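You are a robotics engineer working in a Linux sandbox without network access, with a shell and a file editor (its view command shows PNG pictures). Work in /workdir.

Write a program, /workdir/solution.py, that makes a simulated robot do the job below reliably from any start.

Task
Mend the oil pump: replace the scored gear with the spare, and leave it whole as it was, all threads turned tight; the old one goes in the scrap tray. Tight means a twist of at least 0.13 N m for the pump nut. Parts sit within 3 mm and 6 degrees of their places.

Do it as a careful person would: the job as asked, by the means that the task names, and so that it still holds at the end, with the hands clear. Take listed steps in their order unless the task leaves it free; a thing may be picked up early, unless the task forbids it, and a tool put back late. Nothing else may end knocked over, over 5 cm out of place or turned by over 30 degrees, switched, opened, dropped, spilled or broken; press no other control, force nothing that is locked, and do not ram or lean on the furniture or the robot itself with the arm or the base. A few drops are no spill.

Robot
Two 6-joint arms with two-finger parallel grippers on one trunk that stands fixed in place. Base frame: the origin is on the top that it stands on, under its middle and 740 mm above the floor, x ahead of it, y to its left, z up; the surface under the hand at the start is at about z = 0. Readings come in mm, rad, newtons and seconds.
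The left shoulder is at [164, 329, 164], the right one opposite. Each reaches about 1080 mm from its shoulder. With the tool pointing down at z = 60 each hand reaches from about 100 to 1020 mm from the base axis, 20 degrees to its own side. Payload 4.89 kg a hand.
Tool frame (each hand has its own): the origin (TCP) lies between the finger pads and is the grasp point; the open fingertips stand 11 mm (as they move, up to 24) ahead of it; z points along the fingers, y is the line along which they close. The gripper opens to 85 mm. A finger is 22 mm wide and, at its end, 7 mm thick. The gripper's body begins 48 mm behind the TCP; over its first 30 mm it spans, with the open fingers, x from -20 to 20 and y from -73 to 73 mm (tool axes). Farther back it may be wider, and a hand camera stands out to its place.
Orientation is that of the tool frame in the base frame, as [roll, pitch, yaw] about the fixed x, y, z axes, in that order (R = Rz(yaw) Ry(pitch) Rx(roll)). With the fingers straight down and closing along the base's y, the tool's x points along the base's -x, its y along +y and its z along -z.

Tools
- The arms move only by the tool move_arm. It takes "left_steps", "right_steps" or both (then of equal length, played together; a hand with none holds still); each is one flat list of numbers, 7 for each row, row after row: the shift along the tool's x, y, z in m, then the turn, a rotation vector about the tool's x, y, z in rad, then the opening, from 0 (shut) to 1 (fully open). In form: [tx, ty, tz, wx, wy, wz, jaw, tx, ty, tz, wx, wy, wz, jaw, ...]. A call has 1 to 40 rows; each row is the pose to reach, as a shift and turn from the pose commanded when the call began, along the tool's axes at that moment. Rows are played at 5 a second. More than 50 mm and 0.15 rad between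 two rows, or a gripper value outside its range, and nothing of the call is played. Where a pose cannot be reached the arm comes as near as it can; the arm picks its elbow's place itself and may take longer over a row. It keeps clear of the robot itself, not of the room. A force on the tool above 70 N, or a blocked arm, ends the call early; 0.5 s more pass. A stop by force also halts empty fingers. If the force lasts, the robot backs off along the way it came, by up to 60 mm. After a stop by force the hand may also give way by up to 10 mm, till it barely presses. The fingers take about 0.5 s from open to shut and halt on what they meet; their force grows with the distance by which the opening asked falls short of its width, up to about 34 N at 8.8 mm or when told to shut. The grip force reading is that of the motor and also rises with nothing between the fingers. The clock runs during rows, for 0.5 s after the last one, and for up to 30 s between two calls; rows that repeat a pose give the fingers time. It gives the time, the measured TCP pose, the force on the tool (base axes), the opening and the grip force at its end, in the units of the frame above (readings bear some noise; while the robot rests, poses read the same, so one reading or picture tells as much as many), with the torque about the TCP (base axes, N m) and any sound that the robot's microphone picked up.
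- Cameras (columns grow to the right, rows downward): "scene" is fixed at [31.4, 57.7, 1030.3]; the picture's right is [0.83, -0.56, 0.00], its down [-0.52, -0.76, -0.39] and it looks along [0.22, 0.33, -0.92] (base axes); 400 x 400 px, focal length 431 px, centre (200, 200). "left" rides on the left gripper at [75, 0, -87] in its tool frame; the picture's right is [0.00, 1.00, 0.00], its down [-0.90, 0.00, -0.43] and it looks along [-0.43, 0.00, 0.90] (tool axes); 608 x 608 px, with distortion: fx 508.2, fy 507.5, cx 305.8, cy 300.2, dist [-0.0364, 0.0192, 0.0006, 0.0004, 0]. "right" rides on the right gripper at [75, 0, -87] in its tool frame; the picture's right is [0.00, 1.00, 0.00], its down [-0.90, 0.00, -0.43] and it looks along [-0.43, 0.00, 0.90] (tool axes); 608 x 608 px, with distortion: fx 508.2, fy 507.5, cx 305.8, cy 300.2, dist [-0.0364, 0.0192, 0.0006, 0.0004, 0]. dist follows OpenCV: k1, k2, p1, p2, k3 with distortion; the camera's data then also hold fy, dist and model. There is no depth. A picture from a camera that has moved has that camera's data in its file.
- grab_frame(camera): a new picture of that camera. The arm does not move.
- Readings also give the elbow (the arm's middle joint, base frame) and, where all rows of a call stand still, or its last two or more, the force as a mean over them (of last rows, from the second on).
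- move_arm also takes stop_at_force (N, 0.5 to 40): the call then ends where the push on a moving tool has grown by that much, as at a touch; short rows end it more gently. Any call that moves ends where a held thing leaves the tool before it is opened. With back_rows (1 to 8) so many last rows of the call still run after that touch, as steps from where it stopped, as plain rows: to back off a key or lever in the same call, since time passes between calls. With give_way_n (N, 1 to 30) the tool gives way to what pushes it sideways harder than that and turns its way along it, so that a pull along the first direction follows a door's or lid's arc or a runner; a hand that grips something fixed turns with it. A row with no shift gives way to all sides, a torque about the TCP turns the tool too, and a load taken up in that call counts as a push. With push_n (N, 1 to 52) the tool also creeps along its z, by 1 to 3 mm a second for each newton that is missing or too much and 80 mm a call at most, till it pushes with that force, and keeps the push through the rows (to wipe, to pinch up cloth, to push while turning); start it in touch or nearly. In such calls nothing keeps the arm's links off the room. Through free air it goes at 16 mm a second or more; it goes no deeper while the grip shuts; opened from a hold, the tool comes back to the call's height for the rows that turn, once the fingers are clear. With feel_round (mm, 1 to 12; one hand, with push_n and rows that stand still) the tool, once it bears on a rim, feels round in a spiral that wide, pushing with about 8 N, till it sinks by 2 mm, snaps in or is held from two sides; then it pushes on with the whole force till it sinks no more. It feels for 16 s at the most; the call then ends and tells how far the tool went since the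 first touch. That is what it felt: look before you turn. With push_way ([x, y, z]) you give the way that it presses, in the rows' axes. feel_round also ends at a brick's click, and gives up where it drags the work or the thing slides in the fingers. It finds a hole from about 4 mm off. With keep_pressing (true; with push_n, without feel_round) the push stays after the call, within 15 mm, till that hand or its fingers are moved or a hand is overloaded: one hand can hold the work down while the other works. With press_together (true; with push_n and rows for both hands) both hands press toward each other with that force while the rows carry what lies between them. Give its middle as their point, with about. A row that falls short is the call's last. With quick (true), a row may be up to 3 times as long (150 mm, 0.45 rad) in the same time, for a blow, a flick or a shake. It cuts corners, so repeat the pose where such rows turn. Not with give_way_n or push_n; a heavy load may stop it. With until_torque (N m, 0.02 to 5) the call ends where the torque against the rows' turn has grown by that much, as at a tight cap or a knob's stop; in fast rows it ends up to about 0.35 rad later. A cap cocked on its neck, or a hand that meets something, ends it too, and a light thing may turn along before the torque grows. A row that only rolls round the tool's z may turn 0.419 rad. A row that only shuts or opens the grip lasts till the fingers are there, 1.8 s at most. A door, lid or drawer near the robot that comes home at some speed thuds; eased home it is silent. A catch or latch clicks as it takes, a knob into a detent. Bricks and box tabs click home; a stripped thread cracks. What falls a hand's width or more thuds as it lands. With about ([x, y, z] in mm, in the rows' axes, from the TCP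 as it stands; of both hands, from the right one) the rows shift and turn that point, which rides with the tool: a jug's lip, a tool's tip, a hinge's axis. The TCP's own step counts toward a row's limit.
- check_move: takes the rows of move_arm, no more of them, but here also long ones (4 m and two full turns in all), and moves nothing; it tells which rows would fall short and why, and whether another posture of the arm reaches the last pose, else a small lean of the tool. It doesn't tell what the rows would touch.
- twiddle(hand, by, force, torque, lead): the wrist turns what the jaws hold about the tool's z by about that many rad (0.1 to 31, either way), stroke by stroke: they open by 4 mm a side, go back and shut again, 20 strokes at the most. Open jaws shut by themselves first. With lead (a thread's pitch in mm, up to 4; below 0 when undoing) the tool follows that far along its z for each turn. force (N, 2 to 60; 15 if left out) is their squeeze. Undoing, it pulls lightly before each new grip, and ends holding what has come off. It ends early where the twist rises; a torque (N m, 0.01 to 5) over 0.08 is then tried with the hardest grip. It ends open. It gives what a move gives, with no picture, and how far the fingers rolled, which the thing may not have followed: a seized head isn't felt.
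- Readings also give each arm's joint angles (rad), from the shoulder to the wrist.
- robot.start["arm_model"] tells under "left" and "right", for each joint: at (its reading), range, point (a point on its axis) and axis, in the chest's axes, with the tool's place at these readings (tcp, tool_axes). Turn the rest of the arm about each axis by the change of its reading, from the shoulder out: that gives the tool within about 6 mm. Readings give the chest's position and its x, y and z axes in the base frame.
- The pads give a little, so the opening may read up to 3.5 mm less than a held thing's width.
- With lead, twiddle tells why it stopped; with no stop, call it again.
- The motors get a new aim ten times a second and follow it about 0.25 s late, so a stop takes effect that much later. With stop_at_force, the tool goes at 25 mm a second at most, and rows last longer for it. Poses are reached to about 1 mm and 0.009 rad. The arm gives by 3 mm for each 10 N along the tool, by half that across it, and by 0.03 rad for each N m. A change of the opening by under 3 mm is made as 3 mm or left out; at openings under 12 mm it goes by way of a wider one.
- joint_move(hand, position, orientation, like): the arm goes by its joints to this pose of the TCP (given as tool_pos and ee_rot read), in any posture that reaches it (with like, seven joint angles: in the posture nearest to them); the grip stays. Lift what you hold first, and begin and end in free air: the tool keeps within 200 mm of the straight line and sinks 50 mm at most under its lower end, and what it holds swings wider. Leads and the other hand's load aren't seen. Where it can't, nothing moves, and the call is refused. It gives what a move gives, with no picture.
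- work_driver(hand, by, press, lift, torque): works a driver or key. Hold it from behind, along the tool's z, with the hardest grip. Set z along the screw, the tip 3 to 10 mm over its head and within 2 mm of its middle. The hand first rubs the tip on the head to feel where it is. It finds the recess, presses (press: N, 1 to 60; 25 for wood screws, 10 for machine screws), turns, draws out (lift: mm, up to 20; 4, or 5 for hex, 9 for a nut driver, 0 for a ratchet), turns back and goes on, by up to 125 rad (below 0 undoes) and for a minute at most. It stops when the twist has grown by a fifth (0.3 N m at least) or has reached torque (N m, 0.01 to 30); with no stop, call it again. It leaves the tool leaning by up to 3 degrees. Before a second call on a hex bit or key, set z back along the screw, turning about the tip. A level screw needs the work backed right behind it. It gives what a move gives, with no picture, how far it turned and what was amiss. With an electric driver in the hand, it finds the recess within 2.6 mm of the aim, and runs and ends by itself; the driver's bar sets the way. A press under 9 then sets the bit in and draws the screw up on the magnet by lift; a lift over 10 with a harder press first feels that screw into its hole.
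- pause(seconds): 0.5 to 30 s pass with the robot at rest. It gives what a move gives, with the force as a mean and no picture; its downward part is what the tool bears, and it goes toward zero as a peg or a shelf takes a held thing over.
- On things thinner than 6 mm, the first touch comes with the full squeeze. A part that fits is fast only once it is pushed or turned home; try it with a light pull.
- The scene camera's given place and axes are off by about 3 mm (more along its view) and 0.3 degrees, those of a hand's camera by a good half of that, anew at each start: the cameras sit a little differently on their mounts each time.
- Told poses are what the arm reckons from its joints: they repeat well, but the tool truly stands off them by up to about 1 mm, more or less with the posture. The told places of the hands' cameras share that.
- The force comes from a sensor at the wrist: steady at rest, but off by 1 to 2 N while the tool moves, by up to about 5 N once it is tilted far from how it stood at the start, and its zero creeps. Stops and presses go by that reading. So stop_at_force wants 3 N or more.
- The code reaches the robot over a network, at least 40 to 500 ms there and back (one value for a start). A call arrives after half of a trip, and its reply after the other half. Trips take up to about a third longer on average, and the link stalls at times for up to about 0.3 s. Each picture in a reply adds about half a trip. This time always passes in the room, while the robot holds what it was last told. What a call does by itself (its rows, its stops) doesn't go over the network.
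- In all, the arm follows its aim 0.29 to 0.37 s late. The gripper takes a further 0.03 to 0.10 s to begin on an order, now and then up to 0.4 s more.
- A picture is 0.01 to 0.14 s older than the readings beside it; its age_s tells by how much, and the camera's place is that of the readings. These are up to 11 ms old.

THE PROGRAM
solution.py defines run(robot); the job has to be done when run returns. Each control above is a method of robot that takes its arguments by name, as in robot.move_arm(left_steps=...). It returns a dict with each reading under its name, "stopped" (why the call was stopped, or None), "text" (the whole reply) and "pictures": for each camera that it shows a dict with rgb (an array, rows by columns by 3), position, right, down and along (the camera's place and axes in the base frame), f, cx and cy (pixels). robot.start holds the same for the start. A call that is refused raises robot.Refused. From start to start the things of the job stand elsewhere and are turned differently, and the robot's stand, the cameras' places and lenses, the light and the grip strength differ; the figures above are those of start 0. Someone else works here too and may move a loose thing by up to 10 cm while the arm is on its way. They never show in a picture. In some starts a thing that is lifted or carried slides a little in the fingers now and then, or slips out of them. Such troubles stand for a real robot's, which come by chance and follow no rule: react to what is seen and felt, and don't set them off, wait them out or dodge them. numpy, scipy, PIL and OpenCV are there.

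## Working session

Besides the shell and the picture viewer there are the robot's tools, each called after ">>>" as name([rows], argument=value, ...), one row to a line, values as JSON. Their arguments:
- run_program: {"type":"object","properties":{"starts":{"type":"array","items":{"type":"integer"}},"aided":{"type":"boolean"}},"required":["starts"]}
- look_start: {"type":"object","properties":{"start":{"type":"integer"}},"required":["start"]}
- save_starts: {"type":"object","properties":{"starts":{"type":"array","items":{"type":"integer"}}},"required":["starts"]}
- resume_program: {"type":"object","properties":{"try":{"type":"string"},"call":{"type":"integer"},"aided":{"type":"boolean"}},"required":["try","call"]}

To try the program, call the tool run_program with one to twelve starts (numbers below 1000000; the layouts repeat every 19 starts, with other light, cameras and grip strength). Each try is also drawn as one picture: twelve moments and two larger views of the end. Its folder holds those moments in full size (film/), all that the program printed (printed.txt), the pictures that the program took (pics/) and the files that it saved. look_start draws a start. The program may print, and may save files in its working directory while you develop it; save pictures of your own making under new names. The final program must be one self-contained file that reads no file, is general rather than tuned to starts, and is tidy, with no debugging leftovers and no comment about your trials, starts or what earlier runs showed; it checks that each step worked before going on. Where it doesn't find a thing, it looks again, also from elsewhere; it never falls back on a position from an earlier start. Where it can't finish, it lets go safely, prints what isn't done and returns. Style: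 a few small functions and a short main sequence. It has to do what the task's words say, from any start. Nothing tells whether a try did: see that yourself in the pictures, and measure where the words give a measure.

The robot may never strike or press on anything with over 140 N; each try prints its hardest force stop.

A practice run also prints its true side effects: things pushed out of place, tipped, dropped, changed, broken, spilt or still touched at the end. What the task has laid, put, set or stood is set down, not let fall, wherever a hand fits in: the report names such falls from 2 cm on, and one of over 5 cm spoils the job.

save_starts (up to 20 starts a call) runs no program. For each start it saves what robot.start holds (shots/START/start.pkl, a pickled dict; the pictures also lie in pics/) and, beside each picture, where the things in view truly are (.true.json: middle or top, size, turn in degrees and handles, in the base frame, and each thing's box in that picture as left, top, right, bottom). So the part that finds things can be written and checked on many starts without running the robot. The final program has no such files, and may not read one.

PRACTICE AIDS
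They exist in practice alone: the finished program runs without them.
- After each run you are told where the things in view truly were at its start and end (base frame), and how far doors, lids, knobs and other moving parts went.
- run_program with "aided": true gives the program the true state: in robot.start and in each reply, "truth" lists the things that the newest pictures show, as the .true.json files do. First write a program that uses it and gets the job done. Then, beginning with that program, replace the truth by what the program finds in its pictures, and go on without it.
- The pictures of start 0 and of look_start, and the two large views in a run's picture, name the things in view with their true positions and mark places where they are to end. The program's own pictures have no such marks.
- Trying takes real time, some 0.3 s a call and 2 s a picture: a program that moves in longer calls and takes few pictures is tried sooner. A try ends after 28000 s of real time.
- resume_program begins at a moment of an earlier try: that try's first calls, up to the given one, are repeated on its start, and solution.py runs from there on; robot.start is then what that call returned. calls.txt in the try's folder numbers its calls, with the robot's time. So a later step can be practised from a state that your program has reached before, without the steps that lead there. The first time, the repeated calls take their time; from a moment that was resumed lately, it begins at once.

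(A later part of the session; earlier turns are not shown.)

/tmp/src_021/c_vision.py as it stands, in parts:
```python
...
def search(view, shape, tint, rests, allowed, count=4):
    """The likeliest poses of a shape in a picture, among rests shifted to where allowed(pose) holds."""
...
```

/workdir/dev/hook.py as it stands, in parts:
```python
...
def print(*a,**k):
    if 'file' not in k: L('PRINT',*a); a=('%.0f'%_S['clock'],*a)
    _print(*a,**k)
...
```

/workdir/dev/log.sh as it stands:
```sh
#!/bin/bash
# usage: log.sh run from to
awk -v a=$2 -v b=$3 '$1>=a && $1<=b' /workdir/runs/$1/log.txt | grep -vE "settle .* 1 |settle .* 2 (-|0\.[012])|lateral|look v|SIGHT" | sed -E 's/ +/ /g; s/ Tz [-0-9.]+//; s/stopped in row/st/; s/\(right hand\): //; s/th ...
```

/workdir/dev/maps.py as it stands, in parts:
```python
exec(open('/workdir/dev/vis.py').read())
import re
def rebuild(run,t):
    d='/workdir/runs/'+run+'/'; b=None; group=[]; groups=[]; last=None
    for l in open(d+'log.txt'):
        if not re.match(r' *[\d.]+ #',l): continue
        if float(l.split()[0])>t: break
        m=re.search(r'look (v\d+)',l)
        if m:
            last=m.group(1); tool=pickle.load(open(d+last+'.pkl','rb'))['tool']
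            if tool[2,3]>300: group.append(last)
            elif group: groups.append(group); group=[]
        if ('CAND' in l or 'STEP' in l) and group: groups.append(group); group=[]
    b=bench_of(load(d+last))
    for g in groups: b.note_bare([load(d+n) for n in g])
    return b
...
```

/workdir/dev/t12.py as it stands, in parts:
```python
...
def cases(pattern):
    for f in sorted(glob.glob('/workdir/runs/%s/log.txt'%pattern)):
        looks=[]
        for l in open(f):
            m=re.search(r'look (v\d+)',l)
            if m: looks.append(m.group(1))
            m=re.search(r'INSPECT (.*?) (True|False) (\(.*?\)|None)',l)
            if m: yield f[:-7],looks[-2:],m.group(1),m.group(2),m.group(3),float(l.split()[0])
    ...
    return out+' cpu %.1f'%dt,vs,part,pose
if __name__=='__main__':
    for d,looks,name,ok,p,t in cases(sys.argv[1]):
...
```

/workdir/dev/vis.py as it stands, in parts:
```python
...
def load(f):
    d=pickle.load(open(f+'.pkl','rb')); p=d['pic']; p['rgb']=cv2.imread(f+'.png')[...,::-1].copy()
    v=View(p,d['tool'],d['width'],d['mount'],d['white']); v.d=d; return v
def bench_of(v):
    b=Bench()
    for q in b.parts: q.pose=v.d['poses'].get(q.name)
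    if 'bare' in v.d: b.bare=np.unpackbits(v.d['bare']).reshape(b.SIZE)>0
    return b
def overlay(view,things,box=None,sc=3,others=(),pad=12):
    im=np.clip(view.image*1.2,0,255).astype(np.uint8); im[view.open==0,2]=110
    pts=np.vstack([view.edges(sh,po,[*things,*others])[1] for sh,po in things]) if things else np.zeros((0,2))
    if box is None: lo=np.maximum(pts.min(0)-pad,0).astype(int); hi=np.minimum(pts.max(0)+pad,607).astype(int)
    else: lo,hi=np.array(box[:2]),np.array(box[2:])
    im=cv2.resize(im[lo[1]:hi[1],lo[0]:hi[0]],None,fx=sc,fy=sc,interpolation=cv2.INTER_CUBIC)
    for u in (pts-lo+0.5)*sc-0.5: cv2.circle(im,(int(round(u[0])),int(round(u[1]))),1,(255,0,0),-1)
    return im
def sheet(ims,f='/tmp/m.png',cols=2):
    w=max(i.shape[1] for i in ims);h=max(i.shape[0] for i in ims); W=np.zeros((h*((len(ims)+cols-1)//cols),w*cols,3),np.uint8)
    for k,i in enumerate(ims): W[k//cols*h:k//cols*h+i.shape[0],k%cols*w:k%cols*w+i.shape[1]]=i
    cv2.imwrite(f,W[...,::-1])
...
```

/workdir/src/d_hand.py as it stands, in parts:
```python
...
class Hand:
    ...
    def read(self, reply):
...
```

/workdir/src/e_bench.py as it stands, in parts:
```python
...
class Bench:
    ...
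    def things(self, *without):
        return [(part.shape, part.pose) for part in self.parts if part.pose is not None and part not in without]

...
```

>>> run_program(starts=[0,1,2,3,6,7,8,11,14,15,17,18], aided=true)

```text
start 0: the program ran to its end; ended at 998 s after 524 calls; force stops 0; side effects: none; picture: runs/023_start0/film.png
truly, at the start (base frame, mm): pump end plate middle [300.0, 105.0, 81.0], turned -90.0 degrees; pump nut middle [300.0, 165.0, 90.0], turned -90.0 degrees; pump nut middle [300.0, 45.0, 90.0], turned -90.0 degrees; scrap tray top [340.0, 365.0, 4.0], turned -90.0 degrees; leaflet middle [571.0, 225.0, 133.0], turned -86.0 degrees; scrap tray middle [340.0, 365.0, 13.0], turned -90.0 degrees
truly, at the end (base frame, mm): pump end plate middle [300.0, 106.0, 81.0], turned 90.0 degrees; pump nut middle [300.0, 165.0, 90.0], turned -133.0 degrees; pump nut middle [300.0, 45.0, 90.0], turned -161.0 degrees; scored gear middle [335.0, 351.0, 33.0], turned -74.0 degrees; scrap tray top [340.0, 365.0, 4.0], turned -90.0 degrees; gear block middle [210.0, 305.0, 12.0], turned -90.0 degrees; scrap tray middle [340.0, 365.0, 13.0], turned -90.0 degrees; leaflet middle [571.0, 225.0, 133.0], turned -86.0 degrees
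471 INJECTED drop of spare gear at (209.7 159.8 71.2|51.4 0.3)
471 Trouble: the spare gear slipped out of the fingers
595 INJECTED drop of end plate at (219.2 56.9 84.4|90.0 0.0)
595 Trouble: the end plate slipped out of the fingers
620 INJECTED drop of end plate at (112.0 147.0 99.0|89.8 0.4)
620 Trouble: the end plate slipped out of the fingers
998 The pump is mended.

start 1: the program ran to its end; ended at 548 s after 330 calls; force stops 0; side effects: none; picture: runs/023_start1/film.png
truly, at the start (base frame, mm): spare middle [245.0, 124.0, 29.0], turned 112.0 degrees; pump end plate middle [350.0, 55.0, 81.0], turned -90.0 degrees; scrap tray top [390.0, 315.0, 4.0], turned -90.0 degrees; leaflet middle [603.0, 126.0, 133.0], turned -85.0 degrees; scrap tray middle [390.0, 315.0, 13.0], turned -90.0 degrees; leaflet middle [589.0, -375.0, 133.0], turned -90.0 degrees; starter motor middle [949.0, -111.0, 182.0], turned -100.0 degrees; outlet holder middle [255.0, -190.0, 40.0], turned -90.0 degrees
truly, at the end (base frame, mm): drive gear middle [350.0, 72.0, 52.0], turned -87.0 degrees; spare middle [216.0, 133.0, 19.0], turned 58.0 degrees; pump end plate middle [276.0, 93.0, 11.0], turned -90.0 degrees; pump nut middle [377.0, 210.0, 8.0], turned -122.0 degrees; pump nut middle [222.0, -9.0, 8.0], turned -162.0 degrees; scored gear middle [350.0, 38.0, 59.0], turned -73.0 degrees; scrap tray top [390.0, 315.0, 4.0], turned -90.0 degrees; gear block middle [260.0, 255.0, 12.0], turned -90.0 degrees; scrap tray middle [390.0, 315.0, 13.0], turned -90.0 degrees; leaflet middle [603.0, 126.0, 133.0], turned -85.0 degrees; outlet holder middle [255.0, -190.0, 40.0], turned -90.0 degrees
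336 INJECTED drop of end plate at (246.5 47.9 109.2|-90.0 0.2)
336 Trouble: the end plate slipped out of the fingers
371 Trouble: the fingers missed the end plate
430 Trouble: the fingers missed the end plate
456 Trouble: the fingers missed the end plate
482 Trouble: the fingers missed the end plate
495 Trouble: the hand has no room at the end plate
518 Trouble: the fingers missed the end plate
543 Trouble: the fingers missed the end plate
548 Not done: take off the end plate; tell which gear is scored; put the scored gear in the scrap tray; fit the spare gear; put the end plate back; tighten the first nut; tighten the second nut

start 2: the program ran to its end; ended at 1095 s after 571 calls; force stops 0; side effects: none; picture: runs/023_start2/film.png
truly, at the start (base frame, mm): spare middle [120.0, 152.0, 29.0], turned 74.0 degrees; pump end plate middle [350.0, 55.0, 81.0], turned -90.0 degrees; pump nut middle [350.0, 115.0, 90.0], turned -90.0 degrees; pump nut middle [350.0, -5.0, 90.0], turned -90.0 degrees; scrap tray top [397.0, 212.0, 4.0], turned -95.0 degrees; leaflet middle [616.0, 116.0, 133.0], turned -82.0 degrees; leaflet middle [589.0, -375.0, 133.0], turned -90.0 degrees; shop rag middle [958.0, 379.0, 154.0], its own corners [[955.0, 274.0, 143.0], [944.0, 377.0, 141.0], [985.0, 495.0, 141.0], [922.0, 369.0, 141.0]], 42% lying open; starter motor middle [949.0, -111.0, 182.0], turned -100.0 degrees
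truly, at the end (base frame, mm): pump end plate middle [351.0, 55.0, 81.0], turned -90.0 degrees; pump nut middle [350.0, 115.0, 90.0], turned -163.0 degrees; pump nut middle [350.0, -5.0, 90.0], turned -134.0 degrees; scored gear middle [390.0, 199.0, 33.0], turned -82.0 degrees; scrap tray top [397.0, 212.0, 4.0], turned -95.0 degrees; outlet holder middle [255.0, -190.0, 40.0], turned -90.0 degrees; scrap tray middle [397.0, 212.0, 13.0], turned -95.0 degrees; leaflet middle [616.0, 116.0, 133.0], turned -82.0 degrees; outlet holder middle [255.0, -265.0, 40.0], turned -90.0 degrees; gear block middle [260.0, 255.0, 12.0], turned -90.0 degrees
368 INJECTED drop of end plate at (245.2 62.0 81.5|-89.5 0.3)
368 Trouble: the end plate slipped out of the fingers
556 INJECTED drop of spare gear at (289.3 69.1 86.7|27.5 0.1)
556 Trouble: the spare gear slipped out of the fingers
719 Trouble: the fingers missed the first nut
920 INJECTED drop of second nut at (350.3 -4.9 115.6|-150.3 0.1)
920 Trouble: the second nut slipped out of the fingers
1095 The pump is mended.

start 3: the program ran to its end; ended at 1210 s after 647 calls; force stops 0; side effects: none; picture: runs/023_start3/film.png
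truly, at the start (base frame, mm): spare middle [365.0, 206.0, 29.0], turned 144.0 degrees; pump end plate middle [350.0, 55.0, 81.0], turned -90.0 degrees; pump nut middle [350.0, 115.0, 90.0], turned -90.0 degrees; pump nut middle [350.0, -5.0, 90.0], turned -90.0 degrees; scrap tray top [390.0, 315.0, 4.0], turned -90.0 degrees; scrap tray middle [390.0, 315.0, 13.0], turned -90.0 degrees; leaflet middle [574.0, 135.0, 133.0], turned -86.0 degrees; outlet holder middle [255.0, -190.0, 40.0], turned -90.0 degrees; gear block middle [260.0, 255.0, 12.0], turned -90.0 degrees; outlet holder middle [255.0, -265.0, 40.0], turned -90.0 degrees
truly, at the end (base frame, mm): pump end plate middle [351.0, 55.0, 81.0], turned -90.0 degrees; pump nut middle [350.0, 115.0, 90.0], turned -44.0 degrees; pump nut middle [350.0, -5.0, 90.0], turned -75.0 degrees; scored gear middle [386.0, 308.0, 33.0], turned -103.0 degrees; scrap tray top [391.0, 322.0, 4.0], turned -93.0 degrees; leaflet middle [574.0, 135.0, 133.0], turned -86.0 degrees; gear block middle [260.0, 255.0, 12.0], turned -90.0 degrees; scrap tray middle [391.0, 322.0, 13.0], turned -93.0 degrees
313 INJECTED drop of second nut at (249.2 -6.0 31.9|-86.8 0.5)
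313 Trouble: the second nut slipped out of the fingers
371 INJECTED drop of end plate at (210.8 35.1 48.4|-90.0 0.3)
371 Trouble: the end plate slipped out of the fingers
502 INJECTED drop of scored gear at (374.4 220.3 105.8|-113.7 0.1)
502 Trouble: the scored gear slipped out of the fingers
722 INJECTED drop of spare gear at (222.4 53.0 15.5|-42.8 0.7)
722 Trouble: the spare gear slipped out of the fingers
886 INJECTED drop of first nut at (337.9 115.6 115.3|-119.7 0.4)
886 Trouble: the first nut slipped out of the fingers
1210 The pump is mended.

start 6: the program ran to its end; ended at 1268 s after 598 calls; force stops 0; side effects: none; picture: runs/023_start6/film.png
truly, at the start (base frame, mm): spare middle [268.0, 39.0, 29.0], turned 157.0 degrees; pump end plate middle [350.0, 55.0, 81.0], turned -90.0 degrees; pump nut middle [350.0, 115.0, 90.0], turned -90.0 degrees; pump nut middle [350.0, -5.0, 90.0], turned -90.0 degrees; scrap tray top [390.0, 315.0, 4.0], turned -90.0 degrees; leaflet middle [606.0, 158.0, 133.0], turned -96.0 degrees; scrap tray middle [390.0, 315.0, 13.0], turned -90.0 degrees; starter motor middle [949.0, -111.0, 182.0], turned -100.0 degrees; leaflet middle [589.0, -375.0, 133.0], turned -90.0 degrees
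truly, at the end (base frame, mm): pump end plate middle [350.0, 55.0, 81.0], turned -90.0 degrees; pump nut middle [350.0, 115.0, 90.0], turned -165.0 degrees; pump nut middle [350.0, -5.0, 90.0], turned -12.0 degrees; scored gear middle [384.0, 301.0, 33.0], turned -79.0 degrees; scrap tray top [390.0, 315.0, 4.0], turned -90.0 degrees; gear block middle [260.0, 255.0, 12.0], turned -90.0 degrees; leaflet middle [606.0, 158.0, 133.0], turned -96.0 degrees; scrap tray middle [390.0, 315.0, 13.0], turned -90.0 degrees; outlet holder middle [255.0, -190.0, 40.0], turned -90.0 degrees
207 INJECTED drop of first nut at (337.0 -32.1 115.4|138.1 0.5)
207 Trouble: the first nut slipped out of the fingers
505 INJECTED drop of second nut at (369.3 180.6 67.2|95.1 0.4)
505 Trouble: the second nut slipped out of the fingers
724 INJECTED drop of spare gear at (292.0 38.4 85.7|19.1 0.4)
724 Trouble: the spare gear slipped out of the fingers
1268 The pump is mended.

start 7: the program ran to its end; ended at 1390 s after 666 calls; force stops 0; side effects: none; picture: runs/023_start7/film.png
truly, at the start (base frame, mm): spare middle [415.0, 153.0, 29.0], turned -76.0 degrees; pump end plate middle [350.0, 55.0, 81.0], turned -90.0 degrees; pump nut middle [350.0, 115.0, 90.0], turned -90.0 degrees; pump nut middle [350.0, -5.0, 90.0], turned -90.0 degrees; scrap tray top [390.0, 315.0, 4.0], turned -90.0 degrees; leaflet middle [606.0, 144.0, 133.0], turned -80.0 degrees; scrap tray middle [390.0, 315.0, 13.0], turned -90.0 degrees; leaflet middle [589.0, -375.0, 133.0], turned -90.0 degrees; starter motor middle [949.0, -111.0, 182.0], turned -100.0 degrees; gear block middle [260.0, 255.0, 12.0], turned -90.0 degrees
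truly, at the end (base frame, mm): pump end plate middle [349.0, 55.0, 81.0], turned -90.0 degrees; pump nut middle [350.0, 115.0, 90.0], turned -161.0 degrees; pump nut middle [350.0, -5.0, 90.0], turned -99.0 degrees; scored gear middle [385.0, 301.0, 33.0], turned -79.0 degrees; scrap tray top [390.0, 315.0, 4.0], turned -90.0 degrees; gear block middle [260.0, 255.0, 12.0], turned -90.0 degrees; leaflet middle [606.0, 144.0, 133.0], turned -80.0 degrees; scrap tray middle [390.0, 315.0, 13.0], turned -90.0 degrees; outlet holder middle [255.0, -190.0, 40.0], turned -90.0 degrees
514 INJECTED drop of spare gear at (363.7 62.4 102.8|63.2 0.2)
514 Trouble: the spare gear slipped out of the fingers
729 Trouble: the spare gear is not in its seat
940 INJECTED drop of first nut at (335.7 -7.7 115.8|56.3 0.1)
940 Trouble: the first nut slipped out of the fingers
975 Trouble: the hand has no room at the first nut
1160 INJECTED drop of second nut at (336.7 115.0 115.7|-0.2 0.1)
1160 Trouble: the second nut slipped out of the fingers
1390 The pump is mended.

start 8: the program ran to its end; ended at 1253 s after 675 calls; force stops 1, the hardest at 97 N; side effects: none; picture: runs/023_start8/film.png
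truly, at the start (base frame, mm): spare middle [179.0, 200.0, 29.0], turned -160.0 degrees; pump end plate middle [350.0, 55.0, 81.0], turned -90.0 degrees; pump nut middle [350.0, 115.0, 90.0], turned -90.0 degrees; pump nut middle [350.0, -5.0, 90.0], turned -90.0 degrees; scrap tray top [390.0, 315.0, 4.0], turned -90.0 degrees; leaflet middle [606.0, 109.0, 133.0], turned -99.0 degrees; scrap tray middle [390.0, 315.0, 13.0], turned -90.0 degrees; leaflet middle [589.0, -375.0, 133.0], turned -90.0 degrees; starter motor middle [950.0, -110.0, 182.0], turned -100.0 degrees; outlet holder middle [255.0, -190.0, 40.0], turned -90.0 degrees; gear block middle [260.0, 255.0, 12.0], turned -90.0 degrees; outlet holder middle [255.0, -265.0, 40.0], turned -90.0 degrees
truly, at the end (base frame, mm): pump end plate middle [350.0, 55.0, 81.0], turned 90.0 degrees; pump nut middle [350.0, 115.0, 90.0], turned -131.0 degrees; pump nut middle [350.0, -5.0, 90.0], turned -69.0 degrees; scored gear middle [381.0, 302.0, 33.0], turned 65.0 degrees; scrap tray top [390.0, 315.0, 4.0], turned -90.0 degrees; gear block middle [260.0, 255.0, 12.0], turned -90.0 degrees; leaflet middle [606.0, 109.0, 133.0], turned -99.0 degrees; scrap tray middle [390.0, 315.0, 13.0], turned -90.0 degrees; outlet holder middle [255.0, -190.0, 40.0], turned -90.0 degrees
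167 INJECTED drop of first nut at (333.9 -4.7 114.9|146.5 0.4)
167 Trouble: the first nut slipped out of the fingers
361 INJECTED drop of end plate at (184.2 64.6 23.9|90.0 0.1)
361 Trouble: the end plate slipped out of the fingers
395 Trouble: the fingers missed the end plate
485 INJECTED drop of scored gear at (374.4 221.0 81.0|66.7 0.1)
485 Trouble: the scored gear slipped out of the fingers
776 INJECTED drop of spare gear at (226.6 154.9 44.5|33.5 0.2)
776 Trouble: the spare gear slipped out of the fingers
844 INJECTED drop of end plate at (280.4 58.5 105.7|-89.4 0.2)
844 Trouble: the end plate slipped out of the fingers
894 Trouble: the arm was stopped in row 2 (right hand): the force on the tool passed its limit at 97 N (the readings are from after the stop); the commanded pose is now the measured one
1253 The pump is mended.

start 11: the program ran to its end; ended at 1079 s after 530 calls; force stops 0; side effects: none; picture: runs/023_start11/film.png
truly, at the start (base frame, mm): spare middle [82.0, 223.0, 29.0], turned 34.0 degrees; pump end plate middle [300.0, 55.0, 81.0], turned -90.0 degrees; pump nut middle [300.0, 115.0, 90.0], turned -90.0 degrees; pump nut middle [300.0, -5.0, 90.0], turned -90.0 degrees; scrap tray top [340.0, 315.0, 4.0], turned -90.0 degrees; shop rag middle [908.0, 379.0, 154.0], its own corners [[905.0, 274.0, 143.0], [894.0, 377.0, 141.0], [935.0, 495.0, 141.0], [872.0, 369.0, 141.0]], 42% lying open; leaflet middle [577.0, 148.0, 133.0], turned -83.0 degrees; outlet holder middle [205.0, -190.0, 40.0], turned -90.0 degrees; scrap tray middle [340.0, 315.0, 13.0], turned -90.0 degrees
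truly, at the end (base frame, mm): pump end plate middle [300.0, 55.0, 81.0], turned -90.0 degrees; pump nut middle [300.0, 115.0, 90.0], turned -135.0 degrees; pump nut middle [300.0, -5.0, 90.0], turned -131.0 degrees; scored gear middle [334.0, 301.0, 33.0], turned -74.0 degrees; scrap tray top [340.0, 315.0, 4.0], turned -90.0 degrees; gear block middle [210.0, 256.0, 12.0], turned -90.0 degrees; scrap tray middle [340.0, 315.0, 13.0], turned -90.0 degrees; leaflet middle [577.0, 148.0, 133.0], turned -83.0 degrees; outlet holder middle [205.0, -190.0, 40.0], turned -90.0 degrees
505 INJECTED drop of spare gear at (250.6 81.5 87.5|63.7 0.2)
505 Trouble: the spare gear slipped out of the fingers
760 INJECTED drop of first nut at (272.7 -67.8 73.0|49.1 0.3)
760 Trouble: the first nut slipped out of the fingers
1079 The pump is mended.

start 14: the program ran to its end; ended at 1939 s after 828 calls; force stops 0; side effects: none; picture: runs/023_start14/film.png
truly, at the start (base frame, mm): spare middle [128.0, 153.0, 29.0], turned -25.0 degrees; pump end plate middle [350.0, 55.0, 81.0], turned -90.0 degrees; pump nut middle [350.0, 115.0, 90.0], turned -90.0 degrees; pump nut middle [350.0, -5.0, 90.0], turned -90.0 degrees; scrap tray top [390.0, 315.0, 4.0], turned -90.0 degrees; leaflet middle [621.0, 123.0, 133.0], turned -82.0 degrees; scrap tray middle [390.0, 315.0, 13.0], turned -90.0 degrees; leaflet middle [589.0, -375.0, 133.0], turned -90.0 degrees; gear block middle [260.0, 255.0, 12.0], turned -90.0 degrees; outlet holder middle [255.0, -190.0, 40.0], turned -90.0 degrees
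truly, at the end (base frame, mm): pump end plate middle [350.0, 55.0, 81.0], turned -90.0 degrees; pump nut middle [350.0, 115.0, 90.0], turned -134.0 degrees; pump nut middle [350.0, -5.0, 90.0], turned -105.0 degrees; scored gear middle [383.0, 305.0, 33.0], turned -110.0 degrees; scrap tray top [390.0, 315.0, 4.0], turned -90.0 degrees; outlet holder middle [255.0, -190.0, 40.0], turned -90.0 degrees; leaflet middle [621.0, 123.0, 133.0], turned -82.0 degrees; outlet holder middle [255.0, -265.0, 40.0], turned -90.0 degrees; gear block middle [260.0, 255.0, 12.0], turned -90.0 degrees; scrap tray middle [390.0, 315.0, 13.0], turned -90.0 degrees
320 INJECTED drop of second nut at (327.5 -46.8 105.8|-67.9 0.5)
320 Trouble: the second nut slipped out of the fingers
411 INJECTED drop of scored gear at (355.5 73.4 114.8|-109.3 0.2)
411 Trouble: the scored gear slipped out of the fingers
615 Trouble: the scored gear is nowhere to be seen
881 Trouble: the scored gear is nowhere to be seen
1135 Trouble: the scored gear is nowhere to be seen
1289 Trouble: the scored gear is no longer where it was
1409 INJECTED drop of spare gear at (338.0 45.2 87.7|37.6 0.2)
1409 Trouble: the spare gear slipped out of the fingers
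1736 Trouble: the hand has no room at the second nut
1743 Trouble: the hand has no room at the second nut
1751 Trouble: the hand has no room at the second nut
1758 Trouble: the hand has no room at the second nut
1939 The pump is mended.

start 15: the program ran to its end; ended at 1602 s after 719 calls; force stops 0; side effects: none; picture: runs/023_start15/film.png
truly, at the start (base frame, mm): spare middle [337.0, 253.0, 29.0], turned 134.0 degrees; pump end plate middle [300.0, 105.0, 81.0], turned -90.0 degrees; pump nut middle [300.0, 165.0, 90.0], turned -90.0 degrees; pump nut middle [300.0, 45.0, 90.0], turned -90.0 degrees; scrap tray top [340.0, 365.0, 4.0], turned -90.0 degrees; leaflet middle [531.0, 214.0, 133.0], turned -86.0 degrees; scrap tray middle [340.0, 365.0, 13.0], turned -90.0 degrees; gear block middle [210.0, 305.0, 12.0], turned -90.0 degrees
truly, at the end (base frame, mm): spare middle [300.0, 89.0, 59.0], turned 108.0 degrees; pump end plate middle [300.0, 105.0, 81.0], turned -90.0 degrees; pump nut middle [300.0, 165.0, 90.0], turned -130.0 degrees; pump nut middle [300.0, 45.0, 90.0], turned -75.0 degrees; scored gear middle [336.0, 351.0, 33.0], turned 166.0 degrees; scrap tray top [340.0, 365.0, 4.0], turned -90.0 degrees; gear block middle [209.0, 305.0, 12.0], turned -90.0 degrees; leaflet middle [531.0, 214.0, 133.0], turned -86.0 degrees; scrap tray middle [340.0, 365.0, 13.0], turned -90.0 degrees
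366 Trouble: the end plate slipped out of the fingers
456 INJECTED drop of scored gear at (304.7 124.0 115.6|71.8 0.1)
456 Trouble: the scored gear slipped out of the fingers
555 Trouble: the scored gear slipped out of the fingers
941 INJECTED drop of spare gear at (182.3 245.7 108.6|21.5 60.4)
941 Trouble: the spare gear slipped out of the fingers
1409 Trouble: the second nut slipped out of the fingers
1602 The pump is mended.

start 17: the program ran to its end; ended at 291 s after 169 calls; force stops 0; side effects: none; picture: runs/023_start17/film.png
truly, at the start (base frame, mm): spare middle [447.0, 34.0, 29.0], turned -21.0 degrees; pump end plate middle [350.0, 55.0, 81.0], turned -90.0 degrees; pump nut middle [350.0, 115.0, 90.0], turned -90.0 degrees; pump nut middle [350.0, -5.0, 90.0], turned -90.0 degrees; scrap tray top [373.0, 248.0, 4.0], turned -4.0 degrees; leaflet middle [589.0, -375.0, 133.0], turned -90.0 degrees; shop rag middle [958.0, 379.0, 154.0], its own corners [[955.0, 274.0, 143.0], [944.0, 377.0, 141.0], [985.0, 495.0, 141.0], [922.0, 369.0, 141.0]], 42% lying open; leaflet middle [617.0, 125.0, 133.0], turned -83.0 degrees; water pump middle [957.0, 159.0, 179.0], turned -70.0 degrees; starter motor middle [949.0, -111.0, 182.0], turned -100.0 degrees; scrap tray middle [373.0, 248.0, 13.0], turned -4.0 degrees; alternator middle [922.0, -375.0, 197.0], turned 110.0 degrees; outlet holder middle [255.0, -190.0, 40.0], turned -90.0 degrees; outlet holder middle [255.0, -265.0, 40.0], turned -90.0 degrees
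truly, at the end (base frame, mm): spare middle [447.0, 34.0, 29.0], turned -21.0 degrees; pump end plate middle [350.0, 55.0, 81.0], turned -90.0 degrees; pump nut middle [350.0, 115.0, 90.0], turned -90.0 degrees; pump nut middle [311.0, -4.0, 16.0], turned -68.0 degrees; scrap tray top [373.0, 248.0, 4.0], turned -4.0 degrees; outlet holder middle [255.0, -190.0, 40.0], turned -90.0 degrees; leaflet middle [617.0, 125.0, 133.0], turned -83.0 degrees; scrap tray middle [373.0, 248.0, 13.0], turned -4.0 degrees; outlet holder middle [255.0, -265.0, 40.0], turned -90.0 degrees; gear block middle [260.0, 255.0, 12.0], turned -90.0 degrees
187 INJECTED drop of first nut at (297.4 -5.6 100.6|96.8 0.5)
187 Trouble: the first nut slipped out of the fingers
200 Trouble: the hand has no room at the first nut
214 Trouble: the hand has no room at the first nut
227 Trouble: the hand has no room at the first nut
240 Trouble: the hand has no room at the first nut
253 Trouble: the hand has no room at the first nut
266 Trouble: the hand has no room at the first nut
281 Trouble: the hand has no room at the first nut
291 Not done: take off the first nut; take off the second nut; take off the end plate; tell which gear is scored; put the scored gear in the scrap tray; fit the spare gear; put the end plate back; tighten the first nut; tighten the second nut

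start 18: the program ran to its end; ended at 2067 s after 769 calls; force stops 0; side effects: gop worn was dropped, not set down; picture: runs/023_start18/film.png
truly, at the start (base frame, mm): pump end plate middle [350.0, 55.0, 81.0], turned -90.0 degrees; pump nut middle [350.0, 115.0, 90.0], turned -90.0 degrees; pump nut middle [350.0, -5.0, 90.0], turned -90.0 degrees; scrap tray top [374.0, 226.0, 4.0], turned -161.0 degrees; leaflet middle [601.0, 216.0, 133.0], turned -98.0 degrees; leaflet middle [589.0, -375.0, 133.0], turned -90.0 degrees
truly, at the end (base frame, mm): drive gear middle [350.0, 71.0, 52.0], turned -92.0 degrees; spare middle [180.0, 319.0, 29.0], turned 167.0 degrees; pump end plate middle [198.0, 6.0, 11.0], turned -90.0 degrees; pump nut middle [246.0, 114.0, 8.0], turned 179.0 degrees; pump nut middle [283.0, -89.0, 8.0], turned -30.0 degrees; scored gear middle [552.0, -80.0, 22.0], turned -119.0 degrees; scrap tray top [374.0, 226.0, 4.0], turned -161.0 degrees; scrap tray middle [374.0, 226.0, 13.0], turned -161.0 degrees; gear block middle [260.0, 255.0, 12.0], turned -90.0 degrees; leaflet middle [602.0, 216.0, 133.0], turned -98.0 degrees
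305 INJECTED drop of second nut at (314.1 -5.2 114.3|-59.9 0.7)
305 Trouble: the second nut slipped out of the fingers
465 INJECTED drop of scored gear at (360.4 129.3 115.4|-113.1 0.2)
465 Trouble: the scored gear slipped out of the fingers
685 Trouble: the scored gear is nowhere to be seen
926 Trouble: the scored gear is nowhere to be seen
1142 Trouble: the scored gear is nowhere to be seen
1366 Trouble: the scored gear is nowhere to be seen
1588 Trouble: the scored gear is nowhere to be seen
1793 Trouble: the scored gear is nowhere to be seen
2044 Trouble: the scored gear is nowhere to be seen
2067 Not done: put the scored gear in the scrap tray; fit the spare gear; put the end plate back; tighten the first nut; tighten the second nut
```

```bash
cd /workdir && dev/log.sh 023_start1 330 435 200 | grep -v "settle" | cut -c1-190 | head -70
```

```text
 330.4 #198 move 2 (349.8 53.9 91.6) y1.57 w 55.9 F (-0.8 -1.1 0.0) 
 330.4 #198 PICK end plate (349.3 54.2 70.6|-90.0 0.0) T pump end plate (350 55 81) yaw -90.0 tilt 0 d=(-0.7 -0.8 0.4) w 55.9
 330.4 #199 choose 24 (162.00 41.74 21.30 1.57 -0.00 0.00) w 55.9 cost 1.9 cpu 0.1
 333.2 #200 move 9 {'stop_at_force': 20} (349.1 54.1 136.6) y1.57 w 55.9 F (-0.3 -0.1 -3.4) 
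 335.5 #201 move 8 (246.4 47.6 130.2) y1.57 w 70.1 F (-0.3 -0.8 -0.4) 
 335.5 #201 PRINT INJECTED drop of end plate at (246.5 47.9 109.2|-90.0 0.2)
 335.5 #201 PRINT Trouble: the end plate slipped out of the fingers
 336.4 #202 move 1 (246.0 47.4 170.2) y1.57 w 70.1 F (0.3 -0.2 -0.4) 
 337.8 #203 move 2 (246.0 47.4 170.2) y1.57 w 84.7 F (0.1 -0.3 -0.5) 
 342.0 #205 move 17 (291.5 160.6 419.7) y0.05 w 84.7 F (-0.1 -0.2 -0.7) 
 342.0 #207 choose 33 (349.30 54.18 231.53 -0.01 0.00 -0.00) w 85.0 cost 0.0 cpu 0.1
 344.7 #208 move 8 (348.3 29.0 231.6) y-0.01 w 84.7 F (-0.5 0.2 0.1) 
 346.4 #210 move 4 (349.5 79.6 230.8) y-0.01 w 84.7 F (-0.1 0.4 -0.2) 
 346.4 #211 INSPECT end plate True (346.4 55.0 67.7|-89.6 0.0) cpu 14.3
 346.4 #212 choose 2 (346.43 55.00 89.17 -1.56 -0.00 0.00) w 56 cost 0.0 cpu 0.0
 364.5 #213 move 14 (347.0 55.2 144.3) y-1.56 w 72.7 F (-0.4 -0.1 0.3) 
 365.7 #215 move 1 (347.7 54.2 134.5) y-1.57 w 72.7 F (0.4 -0.2 -0.3) 
 368.9 #216 move 12 {'stop_at_force': 7} (347.8 54.3 89.8) y-1.57 w 72.7 F (-0.6 -0.1 0.2) 
 370.6 #217 move 2 (349.9 54.8 94.6) y-1.57 w 5.5 F (2.4 -2.4 11.5) 
 370.6 #217 PRINT Trouble: the fingers missed the end plate
 372.4 #218 move 2 (349.9 54.7 94.7) y-1.57 w 22.8 F (0.5 -0.5 0.0) 
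 373.5 #219 move 2 (347.2 54.4 169.8) y-1.57 w 22.8 F (-0.2 0.3 -0.3) 
 375.0 #220 move 2 (347.7 54.7 170.0) y-1.57 w 85.2 F (0.0 0.3 -0.4) 
 379.3 #222 move 17 (290.2 159.3 420.5) y0.05 w 85.2 F (0.4 -0.2 -0.7) 
 379.3 #224 choose 33 (347.98 54.78 228.65 1.03 -0.00 0.00) w 85.0 cost 0.0 cpu 0.1
 383.0 #225 move 13 (369.5 42.5 228.7) y1.03 w 85.2 F (0.0 0.1 0.2) 
 384.7 #227 move 4 (326.4 67.2 228.4) y1.03 w 85.2 F (0.7 0.1 -0.1) 
 384.7 #228 INSPECT end plate False (348.0 54.8 67.7|-90.0 0.0) cpu 12.4
 398.1 #229 move 2 (326.6 67.1 228.5) y1.03 w 85.2 F (0.7 0.0 -0.1) 
 401.6 #231 move 13 (289.8 160.4 419.9) y0.05 w 85.2 F (-0.4 0.5 -0.7) 
 403.7 #234 move 6 (319.5 10.2 360.1) y0.05 w 85.2 F (0.1 0.9 -0.4) 
 407.1 #237 move 12 (330.1 300.2 349.4) y-1.34 w 85.2 F (0.3 0.0 -0.6) 
 407.1 #238 CAND end plate (273.2 40.4 0.0|87.1 0.0) (347.1 52.3 69.0|-87.1 0.0) (350.5 97.4 90.7|-92.9 180.0) cpu 7.1
 407.1 #239 choose 33 (273.16 40.40 160.98 0.51 -0.00 0.00) w 85.0 cost 0.0 cpu 0.1
 419.2 #240 move 19 (284.6 17.5 162.8) y0.51 w 85.2 F (0.8 0.5 -0.7) 
 420.9 #242 move 4 (260.4 62.7 160.5) y0.51 w 85.2 F (-0.4 -0.5 -0.2) 
 420.9 #243 INSPECT end plate True (274.6 43.6 9.6|91.0 0.0) cpu 0.9
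 420.9 #244 choose 198 (274.57 43.62 41.90 0.02 -0.00 0.00) w 56 cost 0.5 cpu 0.1
 424.2 #245 move 6 (274.7 43.3 96.8) y0.02 w 73.2 F (-0.3 0.1 -0.6) 
 425.4 #247 move 1 (274.5 44.5 87.3) y0.01 w 73.2 F (0.4 -0.1 -0.5) 
 428.5 #248 move 12 {'stop_at_force': 7} (275.0 44.4 42.2) y0.01 w 73.2 F (-0.4 0.1 -0.3) 
 430.5 #249 move 2 (275.4 44.9 45.3) y0.01 w 0.0 F (0.2 0.2 6.8) 
 430.5 #249 PRINT Trouble: the fingers missed the end plate
 432.2 #250 move 2 (275.4 45.0 45.6) y0.01 w 16.8 F (0.7 0.3 0.8) 
 433.8 #251 move 4 (274.3 43.9 170.1) y0.00 w 16.8 F (0.4 0.2 -1.0) 
```

```bash
cd /workdir && dev/log.sh 023_start8 840 925 200 | grep -v "settle" | cut -c1-190 | head -60
```

```text
 841.5 #475 move 4 {'stop_at_force': 20} (197.9 64.6 38.3) y1.59 w 56.1 F (-0.2 0.2 -2.5) 
 844.0 #476 move 9 (280.4 59.1 126.7) y1.58 w 70.7 F (-0.4 -0.4 0.2) 
 844.0 #476 PRINT INJECTED drop of end plate at (280.4 58.5 105.7|-89.4 0.2)
 844.0 #476 PRINT Trouble: the end plate slipped out of the fingers
 845.1 #477 move 2 (280.0 58.9 170.5) y1.58 w 70.7 F (-0.7 -0.1 0.0) 
 845.1 #478 choose 33 (197.92 64.17 160.98 1.03 -0.00 0.00) w 85.0 cost 0.0 cpu 0.1
 847.4 #479 move 6 (218.4 51.8 161.6) y1.03 w 84.9 F (0.2 0.3 0.4) 
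 849.1 #481 move 4 (176.5 76.6 160.4) y1.03 w 84.9 F (-0.3 0.4 0.3) 
 849.1 #482 INSPECT end plate True (258.9 61.2 21.9|90.5 179.8) T pump end plate (259 61 19) yaw -92.0 tilt 7 d=(-0.1 0.2 -8.0) cpu 2.3
 849.1 #483 choose 194 (258.42 116.64 26.90 1.58 0.75 0.00) w 56 cost 16.2 cpu 0.1
 855.1 #484 move 12 (258.5 154.4 109.6) y1.47 w 72.8 F (-0.3 2.1 0.8) 
 856.5 #485 move 3 (258.4 154.4 66.9) y1.47 w 72.8 F (-1.2 2.1 1.2) 
 857.7 #487 move 1 (260.6 147.0 60.2) y1.45 w 72.8 F (-1.1 2.1 1.3) 
 861.0 #488 move 13 {'stop_at_force': 7} (259.5 116.5 26.6) y1.44 w 72.8 F (-1.3 1.6 1.3) 
 862.4 #489 move 2 (259.7 116.6 27.6) y1.44 w 56.1 F (-0.6 1.9 1.0) 
 862.4 #489 PICK end plate (258.5 61.0 21.9|88.8 179.8) T pump end plate (259 61 19) yaw -92.0 tilt 7 d=(-0.5 -0.0 -8.0) w 56.1
 862.4 #490 choose 24 (205.60 -77.75 27.59 0.00 0.75 -0.00) w 56.1 cost 33.6 cpu 0.1
 866.9 #491 move 18 {'stop_at_force': 20} (259.9 116.1 116.3) y1.44 w 56.1 F (0.1 0.9 -1.1) 
 871.2 #492 move 18 (205.5 -78.2 103.8) y0.14 w 56.1 F (-1.2 -0.7 -0.8) 
 875.0 #493 move 15 {'stop_at_force': 7} (206.1 -77.7 32.6) y0.13 w 56.1 F (-1.1 -0.4 -1.1) 
 877.5 #494 move 11 {'stop_at_force': 4} (206.0 -77.9 25.5) y0.13 w 56.1 F (-1.1 0.1 0.4) st 9 touch
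 877.5 #494 PUT (150.4 -78.0 19.8|-0.1 179.6) short -2.0
 878.8 #495 move 2 (206.0 -77.9 25.5) y0.13 w 73.5 F (-1.3 0.0 0.2) 
 879.9 #496 move 2 (205.8 -78.2 75.7) y0.13 w 73.5 F (-2.0 -0.4 -0.8) 
 879.9 #497 choose 33 (150.37 -77.98 159.04 0.51 -0.00 0.00) w 85.0 cost 0.0 cpu 0.1
 883.2 #498 move 12 (162.0 -99.5 158.6) y0.51 w 85.2 F (-0.1 0.5 0.7) 
 884.9 #500 move 4 (138.6 -56.0 159.5) y0.52 w 85.2 F (-0.1 0.1 0.5) 
 884.9 #501 INSPECT end plate True (147.5 -78.2 0.0|0.1 0.0) T pump end plate (147 -78 11) yaw -180.0 tilt 0 d=(0.5 -0.2 -0.2) cpu 1.2
 884.9 #502 choose 2 (147.50 -78.21 21.50 0.00 -0.00 0.00) w 56 cost 0.0 cpu 0.0
 888.5 #503 move 6 (147.6 -78.8 76.5) y-0.00 w 73.2 F (-0.3 1.1 0.5) 
 889.7 #505 move 1 (146.2 -78.3 66.4) y0.00 w 73.2 F (0.4 0.1 0.5) 
 892.8 #506 move 12 {'stop_at_force': 7} (146.5 -77.9 21.3) y0.00 w 73.2 F (-0.4 0.4 0.6) 
 894.5 #507 move 2 (146.6 -77.6 24.2) y0.00 w 0.0 F (-0.3 0.6 1.5) st 2 the force on the tool passed its limit at 97 N (the readings are from after the stops so far: 1, the hardest at 97 N
 894.5 #507 PRINT Trouble: the arm was st 2 the force on the tool passed its limit at 97 N (the readings are from after the stop)
 895.9 #508 move 2 (146.6 -77.7 24.4) y0.00 w 16.7 F (0.0 -0.4 1.2) stops so far: 1, the hardest at 97 N
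 897.4 #509 move 4 (146.5 -78.2 169.7) y0.00 w 16.7 F (-0.1 0.6 1.0) stops so far: 1, the hardest at 97 N
 897.4 #510 choose 33 (147.13 -78.21 160.98 -0.01 0.00 -0.00) w 85.0 cost 0.0 cpu 0.1
 899.3 #511 move 3 (147.0 -103.9 160.3) y-0.01 w 85.2 F (0.1 -0.4 0.3) stops so far: 1, the hardest at 97 N
 901.0 #513 move 4 (147.5 -52.8 160.9) y-0.01 w 85.2 F (-0.4 -0.2 1.0) stops so far: 1, the hardest at 97 N
 901.0 #514 INSPECT end plate False (147.1 -78.2 0.0|0.0 0.0) T pump end plate (173 -29 11) yaw 176.0 tilt 0 d=(-25.9 -49.2 -0.2) cpu 11.2
 913.4 #515 move 2 (147.5 -53.0 160.9) y-0.01 w 85.2 F (-0.3 0.1 0.8) stops so far: 1, the hardest at 97 N
 916.4 #517 move 11 (288.9 159.4 420.3) y0.04 w 85.2 F (-0.2 -0.2 -0.3) stops so far: 1, the hardest at 97 N
 918.7 #520 move 6 (320.2 9.8 360.1) y0.05 w 85.2 F (-0.5 0.3 0.6) stops so far: 1, the hardest at 97 N
 922.1 #523 move 12 (330.4 300.9 350.1) y-1.35 w 85.2 F (0.0 -1.4 0.5) stops so far: 1, the hardest at 97 N
 922.1 #524 CAND end plate (171.4 -31.1 -0.0|-5.8 0.0) (346.9 55.9 90.7|-92.9 180.0) (389.0 285.0 21.7|180.0 180.0) cpu 8.7
 922.1 #525 choose 33 (171.39 -31.08 160.98 0.51 -0.00 0.00) w 85.0 cost 0.0 cpu 0.1
```

```bash
cd /workdir && cat > dev/insp.py <<'E'
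# usage: insp.py run:time ...   shows the inspection's pictures with the fitted pose
exec(open('/workdir/dev/vis.py').read())
import re
def inspection(run,t):
    d='/workdir/runs/'+run+'/'; looks=[]; lines=open(d+'log.txt').read().split('\n'); sc=[]
    for i,l in enumerate(lines):
        m=re.search(r'look (v\d+)',l)
        if m: looks.append(m.group(1)); sc=[]
        if 'settle' in l and re.search(r' 2 [-\d.]+ \(',l): sc.append(l.split('settle')[1])
        m=re.search(r'INSPECT (.*?) (True|False)',l)
        if m and float(l.split()[0])>=t-0.1:
            vs=[load(d+n) for n in looks[-2:]]
            nxt='v%03d'%(int(looks[-1][1:])+1)
            try: pose=pickle.load(open(d+nxt+'.pkl','rb'))['poses'][m.group(1)]
            except Exception: pose=None
            return vs,m.group(1),pose if m.group(2)=='True' else None,l,sc
if __name__=='__main__':
    ims=[]
    for a in sys.argv[1:]:
        run,t=a.split(':'); vs,name,pose,l,sc=inspection(run,float(t)); b=bench_of(vs[0]); part=[p for p in b.parts if p.name==name][0]
        print(re.sub(' +',' ',l)[:170]); print('  ',sorted(sc,key=lambda s:-float(re.search(r' 2 ([-\d.]+)',s).group(1)))[:3])
        print('  ',[(t['name'],t.get('centre'),t.get('tilt'),t.get('yaw')) for t in vs[1].d['truth'] or [] if name.split()[-1][:4] in t['name'] or name[:5] in t['name']])
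        ims.append(overlay(vs[1],[(part.shape,pose)] if pose is not None else [],box=(0,0,608,608),sc=1,others=b.things(part)))
    sheet(ims,cols=3)
E
OMP_NUM_THREADS=1 python3 dev/insp.py 023_start1:346 023_start1:420 023_start1:440 023_start1:470 023_start1:490 023_start8:849
```

```text
 346.4 #211 INSPECT end plate True (346.4 55.0 67.7|-89.6 0.0) cpu 14.3
   [' end plate 2 0.62 (346.4 55.0 67.7|-89.6 0.5)', ' end plate 2 0.53 (345.6 55.7 94.8|87.0 160.8)', ' end plate 2 0.51 (343.7 55.7 90.4|92.9 169.0)']
   []
 420.9 #243 INSPECT end plate True (274.6 43.6 9.6|91.0 0.0) cpu 0.9
   [' end plate 2 0.91 (274.6 43.6 9.6|91.0 1.8)']
   []
 442.5 #260 INSPECT end plate True (274.9 33.7 10.9|90.9 0.0) T pump end plate (275 35 11) yaw -89.0 tilt 180 d=(-0.1 -1.3 10.7) cpu 0.8
   [' end plate 2 0.89 (274.9 33.7 10.9|90.9 0.7)']
   [('pump end plate', [275.0, 35.0, 11.0], 180, -89.0)]
 472.3 #277 INSPECT end plate True (275.1 56.5 10.2|90.6 0.0) cpu 0.7
   [' end plate 2 0.90 (275.1 56.5 10.2|90.6 0.4)']
   []
 495.1 #294 INSPECT end plate True (275.4 70.0 10.2|89.7 0.0) cpu 0.9
   [' end plate 2 0.90 (275.4 70.0 10.2|89.7 0.1)']
   []
 849.1 #482 INSPECT end plate True (258.9 61.2 21.9|90.5 179.8) T pump end plate (259 61 19) yaw -92.0 tilt 7 d=(-0.1 0.2 -8.0) cpu 2.3
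   [' end plate 2 0.90 (258.9 61.2 21.9|90.5 179.8)', ' end plate 2 0.16 (205.6 69.3 -0.0|86.8 0.0)', ' end plate 2 0.15 (205.6 69.4 -0.6|-93.1 1.2)']
   [('pump end plate', [259.0, 61.0, 19.0], 7, -92.0)]
```

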